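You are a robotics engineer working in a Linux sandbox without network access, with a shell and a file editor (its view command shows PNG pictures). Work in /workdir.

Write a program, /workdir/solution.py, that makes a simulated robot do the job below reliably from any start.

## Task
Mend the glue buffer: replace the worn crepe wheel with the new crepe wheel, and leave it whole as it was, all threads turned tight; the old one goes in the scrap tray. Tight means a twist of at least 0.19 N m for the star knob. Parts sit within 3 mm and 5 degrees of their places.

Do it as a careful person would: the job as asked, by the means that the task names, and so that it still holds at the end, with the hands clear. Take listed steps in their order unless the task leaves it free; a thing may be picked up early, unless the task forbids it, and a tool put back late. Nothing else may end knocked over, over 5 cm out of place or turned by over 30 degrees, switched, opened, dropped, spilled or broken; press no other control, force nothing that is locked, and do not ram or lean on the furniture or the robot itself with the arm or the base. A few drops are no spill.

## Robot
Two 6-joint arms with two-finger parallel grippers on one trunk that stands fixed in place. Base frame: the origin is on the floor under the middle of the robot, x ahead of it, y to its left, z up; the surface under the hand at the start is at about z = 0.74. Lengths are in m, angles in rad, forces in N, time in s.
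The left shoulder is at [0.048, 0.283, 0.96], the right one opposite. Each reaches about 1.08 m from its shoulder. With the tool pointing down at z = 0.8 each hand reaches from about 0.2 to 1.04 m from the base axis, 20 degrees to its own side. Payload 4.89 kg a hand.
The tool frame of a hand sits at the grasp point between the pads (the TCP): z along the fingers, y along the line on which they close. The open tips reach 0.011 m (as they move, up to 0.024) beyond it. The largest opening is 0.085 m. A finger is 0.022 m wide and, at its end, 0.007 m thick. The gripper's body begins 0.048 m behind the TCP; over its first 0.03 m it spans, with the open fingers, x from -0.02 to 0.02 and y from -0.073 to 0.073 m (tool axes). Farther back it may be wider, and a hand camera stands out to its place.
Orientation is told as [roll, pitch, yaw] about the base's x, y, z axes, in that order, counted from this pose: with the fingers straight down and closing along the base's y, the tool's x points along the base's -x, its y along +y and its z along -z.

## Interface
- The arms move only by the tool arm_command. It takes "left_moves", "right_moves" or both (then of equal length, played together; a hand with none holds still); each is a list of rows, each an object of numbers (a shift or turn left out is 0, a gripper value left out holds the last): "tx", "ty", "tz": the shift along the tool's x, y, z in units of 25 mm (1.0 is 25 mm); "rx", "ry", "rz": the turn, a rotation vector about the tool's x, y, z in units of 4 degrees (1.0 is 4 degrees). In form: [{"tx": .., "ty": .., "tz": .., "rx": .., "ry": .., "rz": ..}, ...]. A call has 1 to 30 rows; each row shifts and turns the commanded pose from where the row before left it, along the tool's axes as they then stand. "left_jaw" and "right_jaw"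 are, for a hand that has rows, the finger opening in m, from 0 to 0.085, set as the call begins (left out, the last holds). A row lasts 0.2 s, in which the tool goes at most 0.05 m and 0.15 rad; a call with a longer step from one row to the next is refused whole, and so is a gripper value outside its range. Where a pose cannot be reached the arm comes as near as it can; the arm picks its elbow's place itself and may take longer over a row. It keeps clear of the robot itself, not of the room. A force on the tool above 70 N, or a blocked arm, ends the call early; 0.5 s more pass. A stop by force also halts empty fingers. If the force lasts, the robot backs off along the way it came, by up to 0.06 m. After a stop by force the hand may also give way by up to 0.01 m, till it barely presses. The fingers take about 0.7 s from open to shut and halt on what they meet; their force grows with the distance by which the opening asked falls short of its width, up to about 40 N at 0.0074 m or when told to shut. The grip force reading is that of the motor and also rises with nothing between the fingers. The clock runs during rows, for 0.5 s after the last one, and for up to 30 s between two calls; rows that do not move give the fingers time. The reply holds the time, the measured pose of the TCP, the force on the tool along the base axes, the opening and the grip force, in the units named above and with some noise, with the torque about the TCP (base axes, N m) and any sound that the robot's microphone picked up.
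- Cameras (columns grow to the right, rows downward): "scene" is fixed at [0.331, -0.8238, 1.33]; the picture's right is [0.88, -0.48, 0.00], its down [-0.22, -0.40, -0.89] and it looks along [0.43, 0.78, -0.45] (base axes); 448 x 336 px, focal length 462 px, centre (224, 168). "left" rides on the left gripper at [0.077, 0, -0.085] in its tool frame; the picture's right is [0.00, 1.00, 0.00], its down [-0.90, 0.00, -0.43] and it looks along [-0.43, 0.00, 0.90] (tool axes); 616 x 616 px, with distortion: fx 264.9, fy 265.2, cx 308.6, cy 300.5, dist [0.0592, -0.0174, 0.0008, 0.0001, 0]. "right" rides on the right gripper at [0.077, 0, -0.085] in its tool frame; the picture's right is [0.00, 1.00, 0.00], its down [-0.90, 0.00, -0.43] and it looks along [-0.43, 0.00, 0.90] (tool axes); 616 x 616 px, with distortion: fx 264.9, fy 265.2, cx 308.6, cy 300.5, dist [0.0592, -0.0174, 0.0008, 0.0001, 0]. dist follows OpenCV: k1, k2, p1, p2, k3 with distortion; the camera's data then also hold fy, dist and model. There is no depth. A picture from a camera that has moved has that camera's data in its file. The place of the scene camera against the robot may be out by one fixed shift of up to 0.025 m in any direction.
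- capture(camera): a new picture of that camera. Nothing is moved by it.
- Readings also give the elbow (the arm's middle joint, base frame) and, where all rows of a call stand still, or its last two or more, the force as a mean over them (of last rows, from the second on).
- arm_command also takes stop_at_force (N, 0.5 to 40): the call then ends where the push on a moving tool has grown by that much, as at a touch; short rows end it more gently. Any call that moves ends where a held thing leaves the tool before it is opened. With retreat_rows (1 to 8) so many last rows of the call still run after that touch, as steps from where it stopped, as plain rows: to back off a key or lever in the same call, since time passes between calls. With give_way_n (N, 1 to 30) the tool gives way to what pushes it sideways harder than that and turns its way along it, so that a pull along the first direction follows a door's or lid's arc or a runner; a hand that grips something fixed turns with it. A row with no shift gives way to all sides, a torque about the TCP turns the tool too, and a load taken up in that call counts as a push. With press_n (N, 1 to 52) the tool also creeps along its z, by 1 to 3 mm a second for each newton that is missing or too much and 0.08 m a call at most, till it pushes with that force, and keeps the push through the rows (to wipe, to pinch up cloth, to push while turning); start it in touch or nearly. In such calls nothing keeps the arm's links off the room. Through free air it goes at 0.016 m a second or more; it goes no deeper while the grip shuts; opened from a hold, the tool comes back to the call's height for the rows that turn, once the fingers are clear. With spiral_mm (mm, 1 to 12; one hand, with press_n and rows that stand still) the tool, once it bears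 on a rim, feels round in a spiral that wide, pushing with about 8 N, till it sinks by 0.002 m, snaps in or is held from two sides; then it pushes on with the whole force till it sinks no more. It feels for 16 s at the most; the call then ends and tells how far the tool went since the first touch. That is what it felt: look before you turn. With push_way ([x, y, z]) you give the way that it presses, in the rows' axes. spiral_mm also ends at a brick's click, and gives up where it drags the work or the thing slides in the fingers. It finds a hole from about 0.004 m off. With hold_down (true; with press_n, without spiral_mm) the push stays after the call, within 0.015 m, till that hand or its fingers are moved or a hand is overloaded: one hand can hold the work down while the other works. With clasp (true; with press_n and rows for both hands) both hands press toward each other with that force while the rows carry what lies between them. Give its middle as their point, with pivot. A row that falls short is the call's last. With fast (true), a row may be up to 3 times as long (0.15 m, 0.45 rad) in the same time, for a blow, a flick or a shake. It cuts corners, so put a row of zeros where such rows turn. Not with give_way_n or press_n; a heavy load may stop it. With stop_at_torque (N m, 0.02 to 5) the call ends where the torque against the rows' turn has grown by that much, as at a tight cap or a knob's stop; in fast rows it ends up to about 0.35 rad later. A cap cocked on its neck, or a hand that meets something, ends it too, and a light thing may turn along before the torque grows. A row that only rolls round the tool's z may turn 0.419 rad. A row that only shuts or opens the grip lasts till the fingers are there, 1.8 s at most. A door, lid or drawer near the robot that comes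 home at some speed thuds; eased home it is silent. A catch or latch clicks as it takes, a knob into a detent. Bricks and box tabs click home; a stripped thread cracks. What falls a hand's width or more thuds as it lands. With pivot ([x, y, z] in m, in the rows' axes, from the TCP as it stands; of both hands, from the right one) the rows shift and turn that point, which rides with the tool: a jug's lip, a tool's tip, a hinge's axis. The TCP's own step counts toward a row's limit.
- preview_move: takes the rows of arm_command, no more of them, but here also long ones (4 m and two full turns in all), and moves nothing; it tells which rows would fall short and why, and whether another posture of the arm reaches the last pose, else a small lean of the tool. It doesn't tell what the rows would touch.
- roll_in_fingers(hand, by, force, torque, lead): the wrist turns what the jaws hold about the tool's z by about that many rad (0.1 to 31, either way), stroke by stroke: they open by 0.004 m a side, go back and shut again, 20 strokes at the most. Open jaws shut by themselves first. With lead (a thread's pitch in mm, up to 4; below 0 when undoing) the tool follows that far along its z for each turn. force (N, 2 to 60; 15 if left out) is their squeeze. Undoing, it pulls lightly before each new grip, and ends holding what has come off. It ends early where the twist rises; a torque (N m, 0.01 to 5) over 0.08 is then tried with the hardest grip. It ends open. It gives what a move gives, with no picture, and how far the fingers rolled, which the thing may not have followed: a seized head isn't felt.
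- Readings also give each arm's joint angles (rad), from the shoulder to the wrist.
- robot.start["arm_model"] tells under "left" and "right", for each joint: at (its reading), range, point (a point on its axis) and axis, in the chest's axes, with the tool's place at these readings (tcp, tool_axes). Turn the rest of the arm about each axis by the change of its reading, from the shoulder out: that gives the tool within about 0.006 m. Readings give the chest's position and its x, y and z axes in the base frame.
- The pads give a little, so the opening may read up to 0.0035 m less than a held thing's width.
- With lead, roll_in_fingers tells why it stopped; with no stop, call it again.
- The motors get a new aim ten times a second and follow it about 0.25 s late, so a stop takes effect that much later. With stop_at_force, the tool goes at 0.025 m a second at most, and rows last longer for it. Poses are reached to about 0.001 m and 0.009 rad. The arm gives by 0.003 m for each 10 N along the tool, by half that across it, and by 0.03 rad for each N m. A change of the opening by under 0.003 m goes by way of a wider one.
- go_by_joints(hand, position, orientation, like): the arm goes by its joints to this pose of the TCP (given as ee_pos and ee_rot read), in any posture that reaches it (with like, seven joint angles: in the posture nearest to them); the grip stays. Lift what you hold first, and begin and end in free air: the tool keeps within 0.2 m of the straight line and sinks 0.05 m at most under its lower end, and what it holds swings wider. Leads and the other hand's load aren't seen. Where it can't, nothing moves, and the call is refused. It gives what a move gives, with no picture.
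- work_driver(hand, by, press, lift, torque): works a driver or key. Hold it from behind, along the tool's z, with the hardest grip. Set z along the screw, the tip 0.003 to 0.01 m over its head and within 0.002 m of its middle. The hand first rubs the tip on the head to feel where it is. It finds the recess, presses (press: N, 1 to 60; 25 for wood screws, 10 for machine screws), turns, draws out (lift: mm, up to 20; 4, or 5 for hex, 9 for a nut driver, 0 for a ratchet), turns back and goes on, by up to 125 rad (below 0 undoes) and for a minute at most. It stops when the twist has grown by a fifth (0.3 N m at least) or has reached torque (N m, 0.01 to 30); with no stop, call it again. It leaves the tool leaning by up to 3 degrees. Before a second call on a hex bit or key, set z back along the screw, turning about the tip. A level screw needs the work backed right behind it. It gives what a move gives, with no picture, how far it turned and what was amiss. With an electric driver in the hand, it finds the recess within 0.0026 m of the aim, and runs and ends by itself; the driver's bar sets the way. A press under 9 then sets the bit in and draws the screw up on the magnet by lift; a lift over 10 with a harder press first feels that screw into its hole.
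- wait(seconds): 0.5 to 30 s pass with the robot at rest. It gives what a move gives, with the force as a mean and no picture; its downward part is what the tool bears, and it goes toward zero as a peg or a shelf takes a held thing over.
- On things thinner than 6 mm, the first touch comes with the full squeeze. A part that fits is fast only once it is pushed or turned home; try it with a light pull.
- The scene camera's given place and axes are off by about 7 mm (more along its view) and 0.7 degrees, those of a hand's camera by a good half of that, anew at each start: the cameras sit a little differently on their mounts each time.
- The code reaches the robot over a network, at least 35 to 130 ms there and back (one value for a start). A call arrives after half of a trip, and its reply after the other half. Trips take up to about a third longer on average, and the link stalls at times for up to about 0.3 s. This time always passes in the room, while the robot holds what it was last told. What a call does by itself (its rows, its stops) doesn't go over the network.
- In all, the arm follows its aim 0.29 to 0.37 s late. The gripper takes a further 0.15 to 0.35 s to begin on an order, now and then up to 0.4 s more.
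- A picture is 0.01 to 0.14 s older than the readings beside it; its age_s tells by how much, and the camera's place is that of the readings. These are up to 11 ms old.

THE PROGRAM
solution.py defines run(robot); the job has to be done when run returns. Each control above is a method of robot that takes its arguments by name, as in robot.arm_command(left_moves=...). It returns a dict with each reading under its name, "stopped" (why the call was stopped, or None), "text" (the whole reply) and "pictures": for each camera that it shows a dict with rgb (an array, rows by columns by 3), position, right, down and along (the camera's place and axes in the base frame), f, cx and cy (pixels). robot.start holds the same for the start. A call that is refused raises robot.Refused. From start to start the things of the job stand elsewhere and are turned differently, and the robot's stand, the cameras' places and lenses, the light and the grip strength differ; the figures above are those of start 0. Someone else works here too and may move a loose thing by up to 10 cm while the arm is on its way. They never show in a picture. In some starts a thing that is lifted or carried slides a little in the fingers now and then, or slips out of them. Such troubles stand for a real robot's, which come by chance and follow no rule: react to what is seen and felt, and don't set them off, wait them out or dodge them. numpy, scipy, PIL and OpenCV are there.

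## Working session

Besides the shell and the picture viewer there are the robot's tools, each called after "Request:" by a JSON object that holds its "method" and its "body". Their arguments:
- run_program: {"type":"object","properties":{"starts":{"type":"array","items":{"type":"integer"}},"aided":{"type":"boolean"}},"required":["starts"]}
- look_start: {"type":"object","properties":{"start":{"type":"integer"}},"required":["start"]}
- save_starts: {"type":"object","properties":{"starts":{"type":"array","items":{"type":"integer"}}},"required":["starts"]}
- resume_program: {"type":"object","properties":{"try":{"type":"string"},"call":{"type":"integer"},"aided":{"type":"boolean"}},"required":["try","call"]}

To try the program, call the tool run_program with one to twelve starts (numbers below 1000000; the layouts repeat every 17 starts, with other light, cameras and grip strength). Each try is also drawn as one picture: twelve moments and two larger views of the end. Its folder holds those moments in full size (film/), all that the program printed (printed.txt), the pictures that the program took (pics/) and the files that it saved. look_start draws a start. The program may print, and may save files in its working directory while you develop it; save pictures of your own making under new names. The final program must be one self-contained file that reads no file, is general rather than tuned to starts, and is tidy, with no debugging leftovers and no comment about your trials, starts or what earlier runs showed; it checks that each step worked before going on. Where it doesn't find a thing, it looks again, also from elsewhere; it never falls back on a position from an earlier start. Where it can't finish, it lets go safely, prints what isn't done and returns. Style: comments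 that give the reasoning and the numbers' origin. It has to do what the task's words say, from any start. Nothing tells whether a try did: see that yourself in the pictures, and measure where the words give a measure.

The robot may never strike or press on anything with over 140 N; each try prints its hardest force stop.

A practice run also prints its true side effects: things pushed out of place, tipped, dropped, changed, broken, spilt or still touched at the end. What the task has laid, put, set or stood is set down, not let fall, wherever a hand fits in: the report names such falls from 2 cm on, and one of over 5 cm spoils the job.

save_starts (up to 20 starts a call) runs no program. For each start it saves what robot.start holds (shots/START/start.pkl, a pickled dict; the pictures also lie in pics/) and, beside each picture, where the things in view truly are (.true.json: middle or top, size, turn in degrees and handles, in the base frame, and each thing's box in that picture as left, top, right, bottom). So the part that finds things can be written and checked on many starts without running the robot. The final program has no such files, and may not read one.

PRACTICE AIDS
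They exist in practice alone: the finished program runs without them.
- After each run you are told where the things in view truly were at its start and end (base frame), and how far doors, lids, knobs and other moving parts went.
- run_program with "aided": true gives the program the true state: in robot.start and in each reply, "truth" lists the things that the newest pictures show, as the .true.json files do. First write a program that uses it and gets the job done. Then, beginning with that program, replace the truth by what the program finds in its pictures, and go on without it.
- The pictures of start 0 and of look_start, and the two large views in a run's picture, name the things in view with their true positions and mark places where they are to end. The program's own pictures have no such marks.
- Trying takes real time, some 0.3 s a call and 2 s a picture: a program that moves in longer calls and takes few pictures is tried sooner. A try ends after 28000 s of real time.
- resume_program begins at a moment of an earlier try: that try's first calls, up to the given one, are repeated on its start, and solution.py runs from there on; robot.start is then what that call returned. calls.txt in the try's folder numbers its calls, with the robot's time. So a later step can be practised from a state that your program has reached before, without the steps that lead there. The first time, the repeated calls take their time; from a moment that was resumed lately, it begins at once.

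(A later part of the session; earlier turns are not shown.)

```bash
cd /workdir; for s in 4 3 9 13 17; do echo "== $s"; grep -v 'candidate\|    fit' runs/014_start$s/log.txt | grep -B5 -A6 'slipped' | sed 's/| scrap[^|]*//g' | cut -c1-250; done
```

```text
== 4
  #90 t189.9 r n8 {'force': 15} [0.850 -0.100 0.940] e [ 0.2 -0.3 -0.2] [-0.002 0.000 0.225] F [-0.2  0.2 -1.2] T 0.000 w 44.200  
  #91 t191.2 r n3  [0.850 -0.100 0.955] e [ 0.4 -0.2  0.2] [-0.002 0.000 0.225] F [-0.1  -0.24 -1.2 ] T 0.010 w 44.200  
  #92 t193.8 r n10  [0.630 -0.041 0.955] e [-0.2 -0.6  0.5] [-0.005 -0.002 0.388] F [-0.54  0.01 -1.63] T 0.020 w 44.200  
  #93 t198.2 r n14 {'force': 8} [0.630 -0.040 0.868] e [ 0.2 -0.1 51.8] [-0.005 -0.003 0.396] F [-0.3 -0.4  0.1] T 0.000 w 0.000 the held thing left the tool; the commanded pose is now the measured one {'heard': 'thud'}
  #94 t199.9 r n1 {'jaw': 0.064} [0.630 -0.040 0.868] e [ 0.1 -0.3 -0.6] [-0.005 -0.003 0.396] F [-0.26 -0.16 -0.2 ] T 0.000 w 63.200  
TROUBLE the flange slipped out of the fingers
  #95 t201.1 r n1 {'jaw': 0.079} [0.630 -0.040 0.868] e [ 0.1 -0.3 -0.6] [-0.005 -0.003 0.396] F [ 0.32 -0.04 -0.11] T 0.000 w 79.600  
  #96 t202.8 r n5  [0.630 -0.040 0.955] e [-0.2 -0.4 -0.4] [-0.005 -0.003 0.396] F [-0.31 -0.1   0.82] T 0.020 w 79.600  
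  #97 t204.8 r n7 {'jaw': 0.085} [0.640 -0.101 1.069] e [ 0.5 -1.  -1. ] [-0.002 -0.004 0.002] F [-0.05 -0.32  0.29] T -0.030 w 85.200  
  #98 capture | new [0.807, -0.305, 0.76] y-174.0 t0 | steel [0.627, -0.037, 0.746] y-78.0 t0 | star [0.64, -0.16, 0.752] y-3.0 t0 | worn [0.85, -0.1, 0.86] y-90.0 t0 
free spot [ 0.53   -0.108   0.7401] 0.090
  #99 t206.8 r n6 {'jaw': 0.085} [0.630 -0.041 0.969] e [-0.1 -0.4 -0.7] [0.003 0.000 0.391] F [ 0.36  0.43 -0.08] T 0.030 w 85.200  
== 3
  #113 capture | new [0.811, -0.264, 0.76] y118.0 t0 | steel [0.529, 0.011, 0.746] y-82.0 t0 | star [0.541, -0.11, 0.752] y-3.0 t0 | worn [0.548, 0.142, 0.81] y-70.0 t0 
in hand worn wheel [[ 0.1214 -0.1251 -0.4131] [  0.2954  -0.189  -90.2405] [0.5481 0.1421 0.79  ]]
  #114 t249.5 r n3  [0.547 0.142 0.835] e [ 0.2 -0.   0.5] [0.006 0.009 0.677] F [ 0.22  0.06 -1.5 ] T 0.010 w 38.000  
  #115 t251.6 r n28 {'force': 4} [0.546 0.141 0.823] e [-0.4 -0.9 43. ] [0.006 0.009 0.677] F [-0.4  0.   0.9] T 0.000 w 0.100 the held thing left the tool; the commanded pose is now the measured one 
  #116 t253.3 r n1 {'jaw': 0.054} [0.546 0.141 0.822] e [ 0.2  0.1 -0.6] [0.006 0.009 0.677] F [-0.03 -0.24  0.01] T -0.010 w 54.100  
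TROUBLE the worn wheel slipped out of the fingers
  #117 t254.7 r n1 {'jaw': 0.07} [0.546 0.141 0.822] e [ 0.2  0.  -0.6] [0.006 0.009 0.677] F [ 0.23 -0.01  0.12] T -0.010 w 71.000  
  #118 t256.8 r n7  [0.545 0.144 0.953] e [-1.6  2.5 -1.3] [0.006 0.009 0.677] F [ 0.13 -0.16  0.16] T 0.020 w 71.000  
  #119 t258.9 r n7 {'jaw': 0.085} [0.541 0.106 1.069] e [ 1.  -3.5 -0.2] [-0.003 0.000 0.000] F [-0.47 -0.29  0.39] T 0.000 w 85.000  
  #120 capture | new [0.811, -0.264, 0.76] y118.0 t0 | steel [0.529, 0.011, 0.746] y-82.0 t0 | star [0.541, -0.11, 0.752] y-3.0 t0 | worn [0.545, 0.141, 0.76] y-67.0 t0 
free spot [0.42   0.0658 0.7397] 0.090
  #121 t261.2 r n7 {'jaw': 0.085} [0.548 0.139 0.968] e [ 2.6 -1.7 -1.7] [0.000 -0.005 0.679] F [ 0.08  0.19 -0.11] T 0.000 w 85.000  
== 9
  #111 t239.6 r n3  [0.750 -0.149 0.981] e [-0.4  0.9 -1.7] [-0.002 -0.004 0.190] F [ 0.17 -0.13 -1.38] T -0.010 w 37.200  
  #112 t242.7 r n12  [0.535 0.038 0.981] e [-0.6 -0.  -1.8] [0.000 -0.004 0.565] F [-0.14  0.25 -1.25] T 0.010 w 37.200  
  #113 t248.9 r n14 {'force': 8} [0.536 0.038 0.845] e [0.2 0.2 0.2] [0.000 -0.004 0.565] F [ 0.2 -0.2 -0.5] T -0.010 w 35.300  
  #114 t250.0 r n3  [0.536 0.038 0.842] e [ 0.4 -0.1  0.5] [0.000 -0.004 0.565] F [-0.91  0.69 -0.7 ] T 0.000 w 0.100 the held thing left the tool; the commanded pose is now the measured one 
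  #115 t251.5 r n1 {'jaw': 0.054} [0.536 0.038 0.842] e [-0.1 -0.1  0. ] [0.000 -0.005 0.565] F [-0.19  0.04  0.13] T 0.010 w 54.100  
TROUBLE the worn wheel slipped out of the fingers
  #116 t252.8 r n1 {'jaw': 0.07} [0.536 0.038 0.842] e [-0.2 -0.1  0. ] [0.000 -0.005 0.565] F [0.09 0.03 0.07] T 0.010 w 70.000  
  #117 t254.8 r n6  [0.536 0.036 0.955] e [-0.1 -2.3 -0.9] [0.000 -0.005 0.565] F [-0.19 -0.29  0.62] T -0.010 w 70.000  
  #118 t256.9 r n7 {'jaw': 0.085} [0.539 0.011 1.070] e [-0.7  1.3 -0.6] [0.002 0.000 0.002] F [-0.53 -0.05  0.54] T -0.010 w 85.300  
  #119 capture | new [0.59, -0.425, 0.76] y-89.0 t0 | steel [0.553, -0.09, 0.746] y-81.0 t0 | star [0.539, -0.21, 0.752] y-1.0 t0 | worn [0.536, 0.038, 0.76] y-69.0 t0 
free spot [ 0.4339 -0.0662  0.7405] 0.090
  #120 t259.2 r n7 {'jaw': 0.085} [0.536 0.038 0.972] e [-0.1  0.6  1. ] [0.002 -0.002 0.560] F [ 0.19  0.25 -0.18] T 0.010 w 85.300  
--
  #189 t392.5 r n3 {'jaw': 0.057} [0.539 -0.210 0.795] e [-0.3  0.5  0.9] [0.002 -0.004 0.157] F [ 0.01 -0.15  0.32] T -0.050 w 57.100  
  #190 t394.6 r n7 {'force': 8} [0.538 -0.211 0.771] e [-0.6 -0.4  0.3] [0.002 -0.004 0.155] F [-0.2 -0.9  0.4] T -0.020 w 57.100  
  #191 t396.1 r n1 {'jaw': 0} [0.538 -0.211 0.771] e [-0.7 -0.3  0.4] [0.002 -0.004 0.157] F [0.3  0.01 0.27] T 0.040 w 37.100  
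  #192 t397.5 r n3  [0.538 -0.211 0.791] e [-0.8 -0.3  0.2] [0.002 -0.004 0.157] F [-0.1   0.21  0.11] T 0.000 w 0.000  
  #193 t399.0 r n1 {'jaw': 0.053} [0.538 -0.211 0.791] e [-0.8 -0.3  0.1] [0.002 -0.004 0.157] F [ 0.25 -0.09 -0.09] T 0.010 w 53.600  
TROUBLE the star knob slipped out of the fingers
  #194 t400.4 r n1 {'jaw': 0.07} [0.538 -0.211 0.791] e [-0.8 -0.3  0.1] [0.002 -0.004 0.157] F [-0.15 -0.04  0.18] T 0.000 w 69.500  
  #195 t402.9 r n8  [0.540 -0.210 0.955] e [ 0.5  0.7 -0.6] [0.002 -0.004 0.157] F [-0.56 -0.15  0.46] T 0.000 w 69.500  
  #196 t404.2 r n3 {'jaw': 0.085} [0.539 -0.210 0.971] e [0.2 0.4 0. ] [-0.004 0.004 0.156] F [ 0.36  0.03 -0.32] T 0.020 w 85.300  
  #197 capture | new [0.75, -0.15, 0.86] y-91.0 t0 | steel [0.749, -0.15, 0.886] y-91.0 t0 | star [0.54, -0.216, 0.752] y-3.0 t0 | worn [0.434, -0.067, 0.76] y-67.0 t0 
  #198 t408.3 r n12 {'jaw': 0.085} [0.536 -0.216 0.805] e [-0.6  0.6  0.5] [0.003 0.004 1.449] F [ 0.26 -0.01 -0.23] T 0.020 w 85.300  
  #199 capture | new [0.75, -0.15, 0.86] y-91.0 t0 | steel [0.749, -0.15, 0.886] y-91.0 t0 | star [0.484, -0.289, 0.752] y-2.0 t0 | worn [0.434, -0.067, 0.76] y-67.0 t0 
== 13
  #90 t184.6 r n8 {'force': 15} [0.800 0.000 0.939] e [-0.   0.4 -0.5] [0.002 -0.002 0.358] F [-0.4 -0.1 -3.2] T -0.020 w 44.200  
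  #91 t185.9 r n3  [0.800 0.000 0.955] e [ 0.3  0.2 -0.2] [0.002 -0.002 0.358] F [ 0.14 -0.21 -1.01] T 0.020 w 44.200  
  #92 t188.3 r n9  [0.601 0.060 0.954] e [-0.   0.3 -1.4] [-0.002 -0.002 0.541] F [-0.34 -0.19 -1.99] T 0.020 w 44.200  
  #93 t194.6 r n14 {'force': 8} [0.602 0.061 0.821] e [0.9 0.9 3.6] [-0.002 -0.002 0.541] F [ 1.  -0.1  0. ] T 0.000 w 0.000 the held thing left the tool; the commanded pose is now the measured one 
  #94 t196.2 r n1 {'jaw': 0.064} [0.602 0.061 0.821] e [0. 0. 0.] [-0.002 -0.002 0.541] F [-0.08 -0.17 -0.08] T 0.000 w 63.900  
TROUBLE the flange slipped out of the fingers
  #95 t197.5 r n1 {'jaw': 0.08} [0.602 0.061 0.820] e [ 0.   0.  -0.1] [-0.002 -0.002 0.541] F [-0.13  0.05  0.  ] T 0.040 w 80.000  
  #96 t199.5 r n7  [0.601 0.060 0.955] e [-0.2 -0.7 -0. ] [-0.002 -0.002 0.541] F [-0.14 -0.42  0.47] T -0.020 w 80.000  
  #97 t201.5 r n7 {'jaw': 0.085} [0.590 0.001 1.071] e [0.4 0.8 0.3] [-0.002 0.002 -0.004] F [-0.15 -0.51  0.59] T 0.000 w 85.100  
  #98 capture | new [0.773, -0.197, 0.76] y-130.0 t0 | steel [0.6, 0.06, 0.746] y-82.0 t0 | star [0.59, -0.06, 0.752] y0.0 t0 | worn [0.8, 0.0, 0.86] y-90.0 t0 
free spot [0.49   0.0099 0.7402] 0.090
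  #99 t203.5 r n6 {'jaw': 0.085} [0.601 0.061 0.969] e [ 0.4 -0.1 -1.1] [0.003 0.000 0.545] F [ 0.23  0.6  -0.21] T -0.020 w 85.100  
--
  #165 t338.5 r n3 {'jaw': 0.068} [0.490 0.009 0.782] e [-0.5 -0.8 -0.2] [0.005 0.000 0.564] F [-0.02 -0.04 -0.05] T -0.040 w 68.100  
  #166 t340.1 r n5 {'force': 8} [0.490 0.010 0.764] e [0.  0.1 0.1] [0.005 0.000 0.564] F [-1.1 -0.1 -0.4] T -0.040 w 68.100  
  #167 t342.2 r n1 {'jaw': 0} [0.490 0.010 0.764] e [0.  0.1 0.1] [0.004 0.000 0.564] F [-0.09 -0.02 -0.06] T 0.050 w 44.400  
  #168 t344.2 r n3  [0.490 0.010 0.785] e [0.4 0.6 0.9] [0.005 0.000 0.564] F [-0.18 -0.18 -0.03] T -0.030 w 0.000 the held thing left the tool; the commanded pose is now the measured one 
  #169 t345.9 r n1 {'jaw': 0.064} [0.490 0.010 0.785] e [0. 0. 0.] [0.005 0.000 0.564] F [-0.01 -0.01  0.24] T -0.030 w 64.100  
TROUBLE the flange slipped out of the fingers
  #170 t347.3 r n1 {'jaw': 0.08} [0.490 0.010 0.785] e [0. 0. 0.] [0.005 0.000 0.564] F [ 0.14 -0.01  0.13] T -0.030 w 80.100  
  #171 t349.5 r n8  [0.491 0.010 0.956] e [ 0.2 -0.1  0.5] [0.005 0.000 0.564] F [ 0.29 -0.17  0.58] T -0.010 w 80.100  
  #172 t350.8 r n3 {'jaw': 0.085} [0.490 0.010 0.970] e [-0.2 -0.1 -0.4] [0.005 0.000 0.564] F [-0.38 -0.02  0.42] T -0.010 w 85.200  
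  #173 capture | new [0.8, 0.0, 0.86] y-91.0 t0 | steel [0.491, 0.011, 0.746] y-80.0 t0 | star [0.59, -0.06, 0.752] y0.0 t0 | worn [0.59, 0.161, 0.76] y-73.0 t0 
  #174 t355.3 r n12 {'jaw': 0.085} [0.492 0.011 0.791] e [ 1.2 -0.3 -0.9] [-0.002 -0.002 1.876] F [ 0.11 -0.03 -0.35] T 0.000 w 85.200  
  #175 capture | new [0.8, 0.0, 0.86] y-91.0 t0 | steel [0.417, 0.074, 0.746] y-74.0 t0 | star [0.59, -0.06, 0.752] y0.0 t0 | worn [0.59, 0.161, 0.76] y-73.0 t0 
== 17
  #129 t291.5 r n1 {'jaw': 0} [0.655 -0.291 0.791] e [-0.7  0.5 -0.1] [-0.002 -0.004 -0.007] F [0.04 0.12 0.24] T 0.020 w 38.100  
  #130 t292.9 r n3  [0.655 -0.292 0.810] e [-0.9 -0.9 -1. ] [-0.002 -0.004 -0.007] F [-0.35 -0.08 -1.04] T 0.010 w 38.100  
  #131 t295.3 r n8  [0.657 -0.291 0.981] e [ 1.4  0.5 -1. ] [-0.002 -0.004 -0.007] F [-0.53  0.06 -1.3 ] T -0.030 w 38.100  
  #132 t298.9 r n11  [0.699 -0.050 0.984] e [-0.3  0.2  2.3] [0.000 0.000 -0.410] F [ 0.16  0.57 -0.17] T -0.010 w 0.000 the held thing left the tool; the commanded pose is now the measured one {'heard': 'thud'}
  #133 t300.7 r n1 {'jaw': 0.054} [0.699 -0.050 0.984] e [ 0.   0.1 -0.1] [-0.002 0.000 -0.410] F [0.19 0.07 0.18] T 0.000 w 54.500  {'heard': 'thud'}
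TROUBLE the new wheel slipped out of the fingers
  #134 t302.1 r n1 {'jaw': 0.071} [0.699 -0.050 0.984] e [ 0.   0.1 -0.1] [-0.002 0.000 -0.410] F [ 0.13 -0.01 -0.15] T 0.000 w 70.400  
  #135 t303.6 r n3  [0.699 -0.050 0.984] e [ 0.   0.1 -0.1] [-0.002 0.000 -0.410] F [ 0.28 -0.23 -0.06] T 0.010 w 70.400  
  #136 t306.2 r n9 {'jaw': 0.085} [0.716 -0.098 0.956] e [ 0.3 -0.4  0.1] [-0.004 0.003 -1.258] F [ 0.01 -0.13  0.04] T 0.040 w 85.200  
  #137 capture | new [-1.13, -2.632, 0.02] y-71.0 t0 | steel [0.491, 0.012, 0.746] y-80.0 t0 | star [0.489, -0.109, 0.752] y-1.0 t0 | worn [0.493, 0.139, 0.76] y-66.0 t0 
  #138 t309.9 r n14 {'jaw': 0.085} [0.700 -0.050 0.956] e [-0.   0.6 -0. ] [0.002 -0.002 0.344] F [0.04 0.29 0.09] T 0.020 w 85.200  
  #139 capture | new [-1.13, -2.632, 0.02] y-71.0 t0 | steel [0.491, 0.012, 0.746] y-80.0 t0 | star [0.489, -0.109, 0.752] y-1.0 t0 | worn [0.493, 0.139, 0.76] y-66.0 t0 
```

View /workdir/runs/014_start17/film.png

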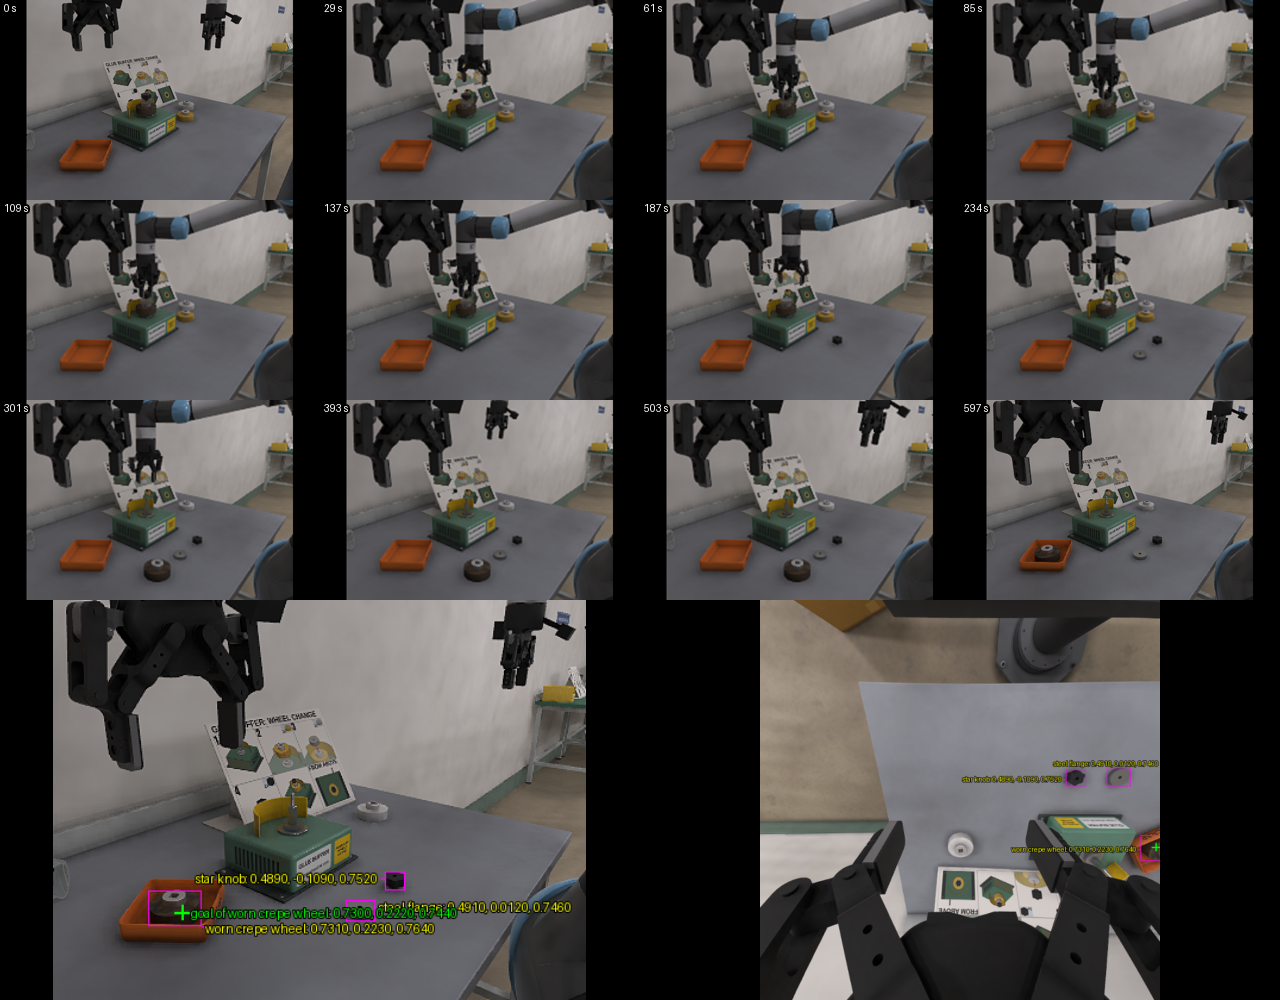

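```bash
cd /workdir && for s in 4 5 10 2 3 9 11 13 14 15 16 17; do echo "== $s"; grep '^in hand\|^pushed\|^spiral\|^set down' runs/014_start$s/log.txt | sed 's/\] \[ *0\.[0-9]* *-\?0\.[0-9]* *0\.[0-9]* *\]\]/]/' | awk '{printf "%s%s", $0, (/^in hand/ ? "   >> " : "\n")}' | cut -c1-150; done
```

```text
== 4
in hand star knob [[-0.9544 -0.0671  1.1421] [ -0.2066   0.4469 -27.1692]   >> set down star knob True [ 0.6994  0.396  -1.2806]
in hand flange [[-0.22   -0.0408 -0.078 ] [-0.111  -0.0237 -0.0036]   >> set down flange True [-0.169   0.3875 -0.0198]
in hand worn wheel [[-0.0642 -0.0667  4.6294] [-0.0554 -0.0938 -1.512 ]   >> set down worn wheel True [ 0.6162 -0.2265  0.1545]
in hand new wheel [[ 0.2055  0.0241 -0.2137] [-0.0673 -0.3698  0.478 ]   >> pushed new wheel 5 35.514
pushed new wheel 15 0.414
in hand flange [[-0.0323 -0.0889  0.0152] [ 0.2086 -0.1886 -0.0079]   >> pushed flange 5 -0.117
in hand star knob [[-1.1647  0.0851  1.0895] [ -0.8707  -0.1531 -59.7351]   >> pushed star knob 5 -1.082
in hand worn wheel [[ 0.0825  0.0223 -0.0324] [  0.1196   0.0649 -90.6024]   >> set down worn wheel True [0.1576 0.5149 0.1336]
== 5
in hand star knob [[-0.6598  0.0061  0.9053] [ -0.2346   0.4395 -28.2632]   >> set down star knob True [ 0.1133  0.201  -0.9576]
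in hand flange [[0.2441 0.0032 0.02  ] [ 0.0153 -0.1346 -0.0039]   >> set down flange True [-0.2942  0.2592  0.1047]
in hand worn wheel [[ 0.0789  0.0885 -0.218 ] [  0.1432  -0.4744 -89.6103]   >> set down worn wheel True [0.4508 0.0982 0.1038]
in hand new wheel [[ 0.69    0.1574 -0.3128] [-0.3181 -0.2549 -0.1726]   >> pushed new wheel 5 0.417
in hand flange [[-0.2767  0.0724  0.0283] [-0.1866 -0.4097 -0.0046]   >> pushed flange 5 -0.126
in hand star knob [[-0.8515  0.4023  0.6284] [-1.6465  0.5059 -0.3068]   >> pushed star knob 5 5.179
spiral star knob -1.123
in hand worn wheel [[-0.0801 -0.2466 -0.0607] [-0.2213 -0.2686  0.0731]   >> set down worn wheel True [ 0.474  -0.7336  0.3578]
== 10
in hand star knob [[-0.9164  0.0153  4.2696] [ -0.5879   1.3381 -28.6212]   >> set down star knob True [ 1.2146  0.5394 -1.4229]
in hand flange [[ 0.521  -0.1071  0.4651] [-0.0354 -0.0798 -0.0179]   >> set down flange True [0.6239 1.1871 0.1298]
in hand worn wheel [[-0.0979 -0.1891  0.332 ] [  0.513   -0.2206 -92.8013]   >> set down worn wheel True [-0.1108  0.5161  0.6797]
in hand new wheel [[ 0.204  -0.0692 -0.2082] [ 0.0827 -0.4355 -0.1606]   >> pushed new wheel 5 0.307
in hand flange [[-0.0122 -0.0943  5.1341] [-0.0275 -0.1332 -0.1459]   >> pushed flange 5 -0.136
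in hand star knob [[-0.7672 -0.0914  9.36  ] [ -0.3092   0.4763 -59.4585]   >> pushed star knob 5 4.342
spiral star knob -1.854
in hand worn wheel [[-0.5215  0.6216  0.5971] [ -0.0273  -0.0482 -89.8731]   >> set down worn wheel True [ 0.2739 -0.9419 -0.696 ]
== 2
in hand star knob [[-0.9691  0.1468  1.2455] [ -0.6348   0.5382 -13.8772]   >> set down star knob True [ 1.1262 -0.0645 -1.1925]
in hand flange [[0.0924 0.0005 0.6236] [-0.0712 -0.2094 -0.0183]   >> set down flange True [ 0.6639 -0.0446 -0.1778]
in hand worn wheel [[-0.2221  0.0018 -0.1934] [-0.0391 -0.3835  0.1933]   >> set down worn wheel True [ 0.3973 -0.1314  0.2568]
in hand new wheel [[-0.4275  0.2429 -0.2657] [  0.1     -0.9225 -90.3236]   >> pushed new wheel 5 -0.033
in hand flange [[-0.0352 -0.0435  0.2949] [ 0.0119 -0.3524 -0.0223]   >> pushed flange 5 -0.099
in hand star knob [[-0.9045  0.0399  1.0924] [ -0.278    0.2507 -60.3185]   >> pushed star knob 5 -1.085
in hand worn wheel [[ 0.0199  0.2004 -0.1994] [-0.074  -0.3423 -0.1098]   >> set down worn wheel True [-0.2757  0.1701  0.1987]
== 3
in hand star knob [[-0.7789 -0.039   0.9053] [ -0.2973   1.2728 -26.1922]   >> set down star knob True [ 1.3748  0.7461 -1.2681]
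in hand flange [[-0.4413 -0.02    0.7392] [-0.1497 -0.0554 -0.0296]   >> set down flange True [ 1.3094  0.1465 -0.0497]
in hand worn wheel [[ 0.1214 -0.1251 -0.4131] [  0.2954  -0.189  -90.2405]   >> in hand worn wheel [[-0.4932 -0.0832  5.1015] [ 0.3347 -0.2289  3.3758
in hand new wheel [[ 0.1836  0.0532 -0.3529] [ -0.0022  -0.7065 -90.3855]   >> pushed new wheel 5 12.872
pushed new wheel 15 0.564
in hand flange [[-0.3414 -0.0661  4.4534] [-0.0015 -0.7086 -0.1082]   >> pushed flange 5 -0.053
in hand star knob [[-1.0288 -0.0289  1.3351] [-0.0565  0.6324 -0.2569]   >> pushed star knob 5 -1.519
in hand worn wheel [[ 0.5613 -0.0574 -0.301 ] [ -0.0914  -0.1924 -86.0613]   >> set down worn wheel True [-0.4298 -0.9247  1.4031]
== 9
in hand star knob [[-2.3723 -0.0479  2.1655] [  1.077   -1.5203 -31.4995]   >> set down star knob True [ 1.2137  0.3486 -1.9753]
in hand flange [[ 0.1008  0.0951 -0.0071] [ 0.1262 -0.1797 -0.0033]   >> set down flange True [ 0.8294 -0.6811  0.153 ]
in hand worn wheel [[ 0.033  -0.0422 -0.0117] [  0.6159   0.2095 -90.9004]   >> set down worn wheel True [-0.1399 -0.3238  0.6126]
in hand new wheel [[-0.2412  0.2826 -0.3484] [  0.404   -0.8828 -90.5019]   >> pushed new wheel 5 11.752
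pushed new wheel 15 0.253
in hand flange [[-0.5635  0.1534  0.0657] [-0.1837 -0.6434  0.0034]   >> pushed flange 5 0.023
in hand star knob [[-1.3751  0.0428  1.3093] [0.3053 0.2393 0.1187]   >> pushed star knob 5 -1.402
in hand worn wheel [[ 0.4011  0.1798 -0.372 ] [ -0.3695  -0.2712 -84.6196]   >> set down worn wheel True [ 0.5099 -1.5914  1.0703]
== 11
in hand star knob [[-1.3928 -0.1436  1.2198] [  0.6355   0.0854 -30.3289]   >> set down star knob True [-1.0211 -0.094  -1.5802]
in hand flange [[-0.2408  0.0661  0.1695] [-0.2026 -0.095  -0.0237]   >> set down flange True [ 0.1447 -0.6104  0.3525]
in hand worn wheel [[ 0.4151 -0.0189  0.004 ] [ 0.0896 -0.3376 -0.4129]   >> set down worn wheel True [-0.1802 -0.2107 -0.1342]
in hand new wheel [[-0.6404  0.1202 -0.1797] [ 0.0101 -0.5454 -0.0994]   >> pushed new wheel 5 24.186
pushed new wheel 15 -0.120
in hand flange [[-0.3101  0.05    0.1273] [-0.0124 -0.1467 -0.0034]   >> pushed flange 5 -0.029
in hand star knob [[-1.2384 -0.1137  0.7097] [0.9124 1.0217 1.1688]   >> pushed star knob 5 4.917
spiral star knob -1.187
in hand worn wheel [[-0.19    0.2978 -0.0017] [-0.0505 -0.2232 -0.7174]   >> set down worn wheel True [0.9085 1.124  0.0029]
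== 13
in hand star knob [[-0.8107  0.0584  2.0753] [ -0.2056   0.5252 -27.5601]   >> set down star knob True [ 1.184   0.2721 -1.2205]
in hand flange [[0.1048 0.0918 0.2507] [ 0.021  -0.1812 -0.0358]   >> set down flange True [ 0.5042 -0.2854 -0.2508]
in hand worn wheel [[ 0.2968  0.1399 -0.6356] [  0.39    -0.3676 -90.2407]   >> set down worn wheel True [-0.6691  0.6864 -0.1762]
in hand new wheel [[-0.2564  0.0069 -0.1497] [  0.4312  -0.2212 -90.1515]   >> pushed new wheel 5 0.050
in hand flange [[-0.0546  0.0832  0.3146] [-0.0849 -0.233  -0.0125]   >> pushed flange 5 -0.215
in hand star knob [[-1.1077 -0.1454  0.7771] [ 0.6011  0.4917 -0.3479]   >> pushed star knob 5 -1.164
in hand worn wheel [[ 0.0822 -0.0182  0.0456] [ -0.05     0.0009 -90.1136]   >> set down worn wheel True [0.2345 0.8681 0.0581]
== 14
in hand star knob [[-1.2794 -0.0928  1.9294] [ -0.508    0.4143 -31.3501]   >> set down star knob True [ 0.0651  0.5275 -1.9214]
in hand flange [[ 0.0632 -0.1505  0.481 ] [-0.018  -0.2217 -0.0184]   >> set down flange True [ 0.7271 -0.6269 -0.257 ]
in hand worn wheel [[ 0.0417 -0.2325 -0.2444] [ 0.0428 -0.3322  0.5724]   >> set down worn wheel True [-0.4635 -0.3484  0.1691]
in hand new wheel [[-0.3124 -0.2095  0.0774] [  0.203   -0.2572 -90.2064]   >> pushed new wheel 5 24.828
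pushed new wheel 15 0.026
in hand flange [[-0.3488 -0.1271  0.2521] [-0.2978 -0.2657 -0.0229]   >> pushed flange 5 -0.451
in hand star knob [[-1.3549 -0.2347  1.3265] [0.5723 0.5747 0.5922]   >> pushed star knob 5 3.981
pushed star knob 15 -1.418
in hand worn wheel [[-0.025  -0.0876  0.3647] [ -0.2011  -0.5455 -90.303 ]   >> set down worn wheel True [ 0.2498 -0.9014 -0.0657]
== 15
in hand star knob [[-0.9082  0.0366  1.0892] [ -0.2525   0.3886 -29.7822]   >> set down star knob True [ 0.561   0.2935 -1.2437]
in hand flange [[ 0.4564  0.0016 -0.0167] [-0.101  -0.1893 -0.0104]   >> set down flange True [ 1.2003  0.8957 -0.1303]
in hand worn wheel [[ 0.6244  0.0584 -0.6619] [-0.061  -0.4381  0.0297]   >> set down worn wheel True [ 0.4168 -0.8235  0.1785]
in hand new wheel [[-0.1735 -0.0481 -0.065 ] [  0.7961  -0.168  -90.2482]   >> pushed new wheel 5 0.065
in hand flange [[-0.1731  0.0096  0.0607] [-0.102  -0.1791 -0.0118]   >> pushed flange 5 0.038
in hand star knob [[-0.6959  0.2001  1.164 ] [-0.7357  0.393  -0.0435]   >> pushed star knob 5 3.738
pushed star knob 15 -1.262
in hand worn wheel [[-0.9464 -0.5238  1.4188] [-0.153  -0.3594 -0.2655]   >> set down worn wheel True [ 0.4455 -0.8287 -0.9198]
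== 16
in hand star knob [[-0.8755  0.0331  1.3369] [ -0.3947   0.3065 -16.579 ]   >> set down star knob True [ 0.9076 -0.0518 -1.0046]
in hand flange [[0.2179 0.0883 0.1286] [-0.2819 -0.1883  0.0146]   >> set down flange True [ 1.493   0.2524 -0.0728]
in hand worn wheel [[-0.1555  0.1128 -0.261 ] [ 0.1542 -0.3477 -0.3407]   >> set down worn wheel True [ 0.3419 -0.2528  0.1059]
in hand new wheel [[ 0.1379  0.0599 -0.0746] [  0.4738  -0.372  -89.8207]   >> pushed new wheel 5 0.074
in hand flange [[-0.1727  0.0673  0.0152] [-0.0003 -0.1866  0.0053]   >> pushed flange 5 -0.017
in hand star knob [[-0.8644  0.2396  0.6273] [ -1.0812  -0.2171 -60.7126]   >> pushed star knob 5 -0.908
in hand worn wheel [[-0.3789 -0.6073  0.8465] [ -0.3583  -0.3155 -90.3222]   >> set down worn wheel True [ 0.5208 -1.0678 -0.9425]
== 17
in hand star knob [[-0.6828  0.0125  0.558 ] [ -0.0793   0.2508 -26.9675]   >> set down star knob True [ 0.3711  0.9178 -1.1817]
in hand flange [[ 0.2051 -0.0654 -0.3638] [-0.1015 -0.0463 -0.0017]   >> set down flange True [ 0.5058 -0.1865 -0.135 ]
in hand worn wheel [[ 0.1167 -0.1234 -0.2527] [-0.0177 -0.2764 -1.9735]   >> set down worn wheel True [0.7141 0.765  0.0547]
in hand worn wheel [[ 0.2232 -0.2781  0.4705] [ -0.1783  -0.446  -84.8425]   >> set down worn wheel True [-0.0045  0.7345  0.4366]
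```

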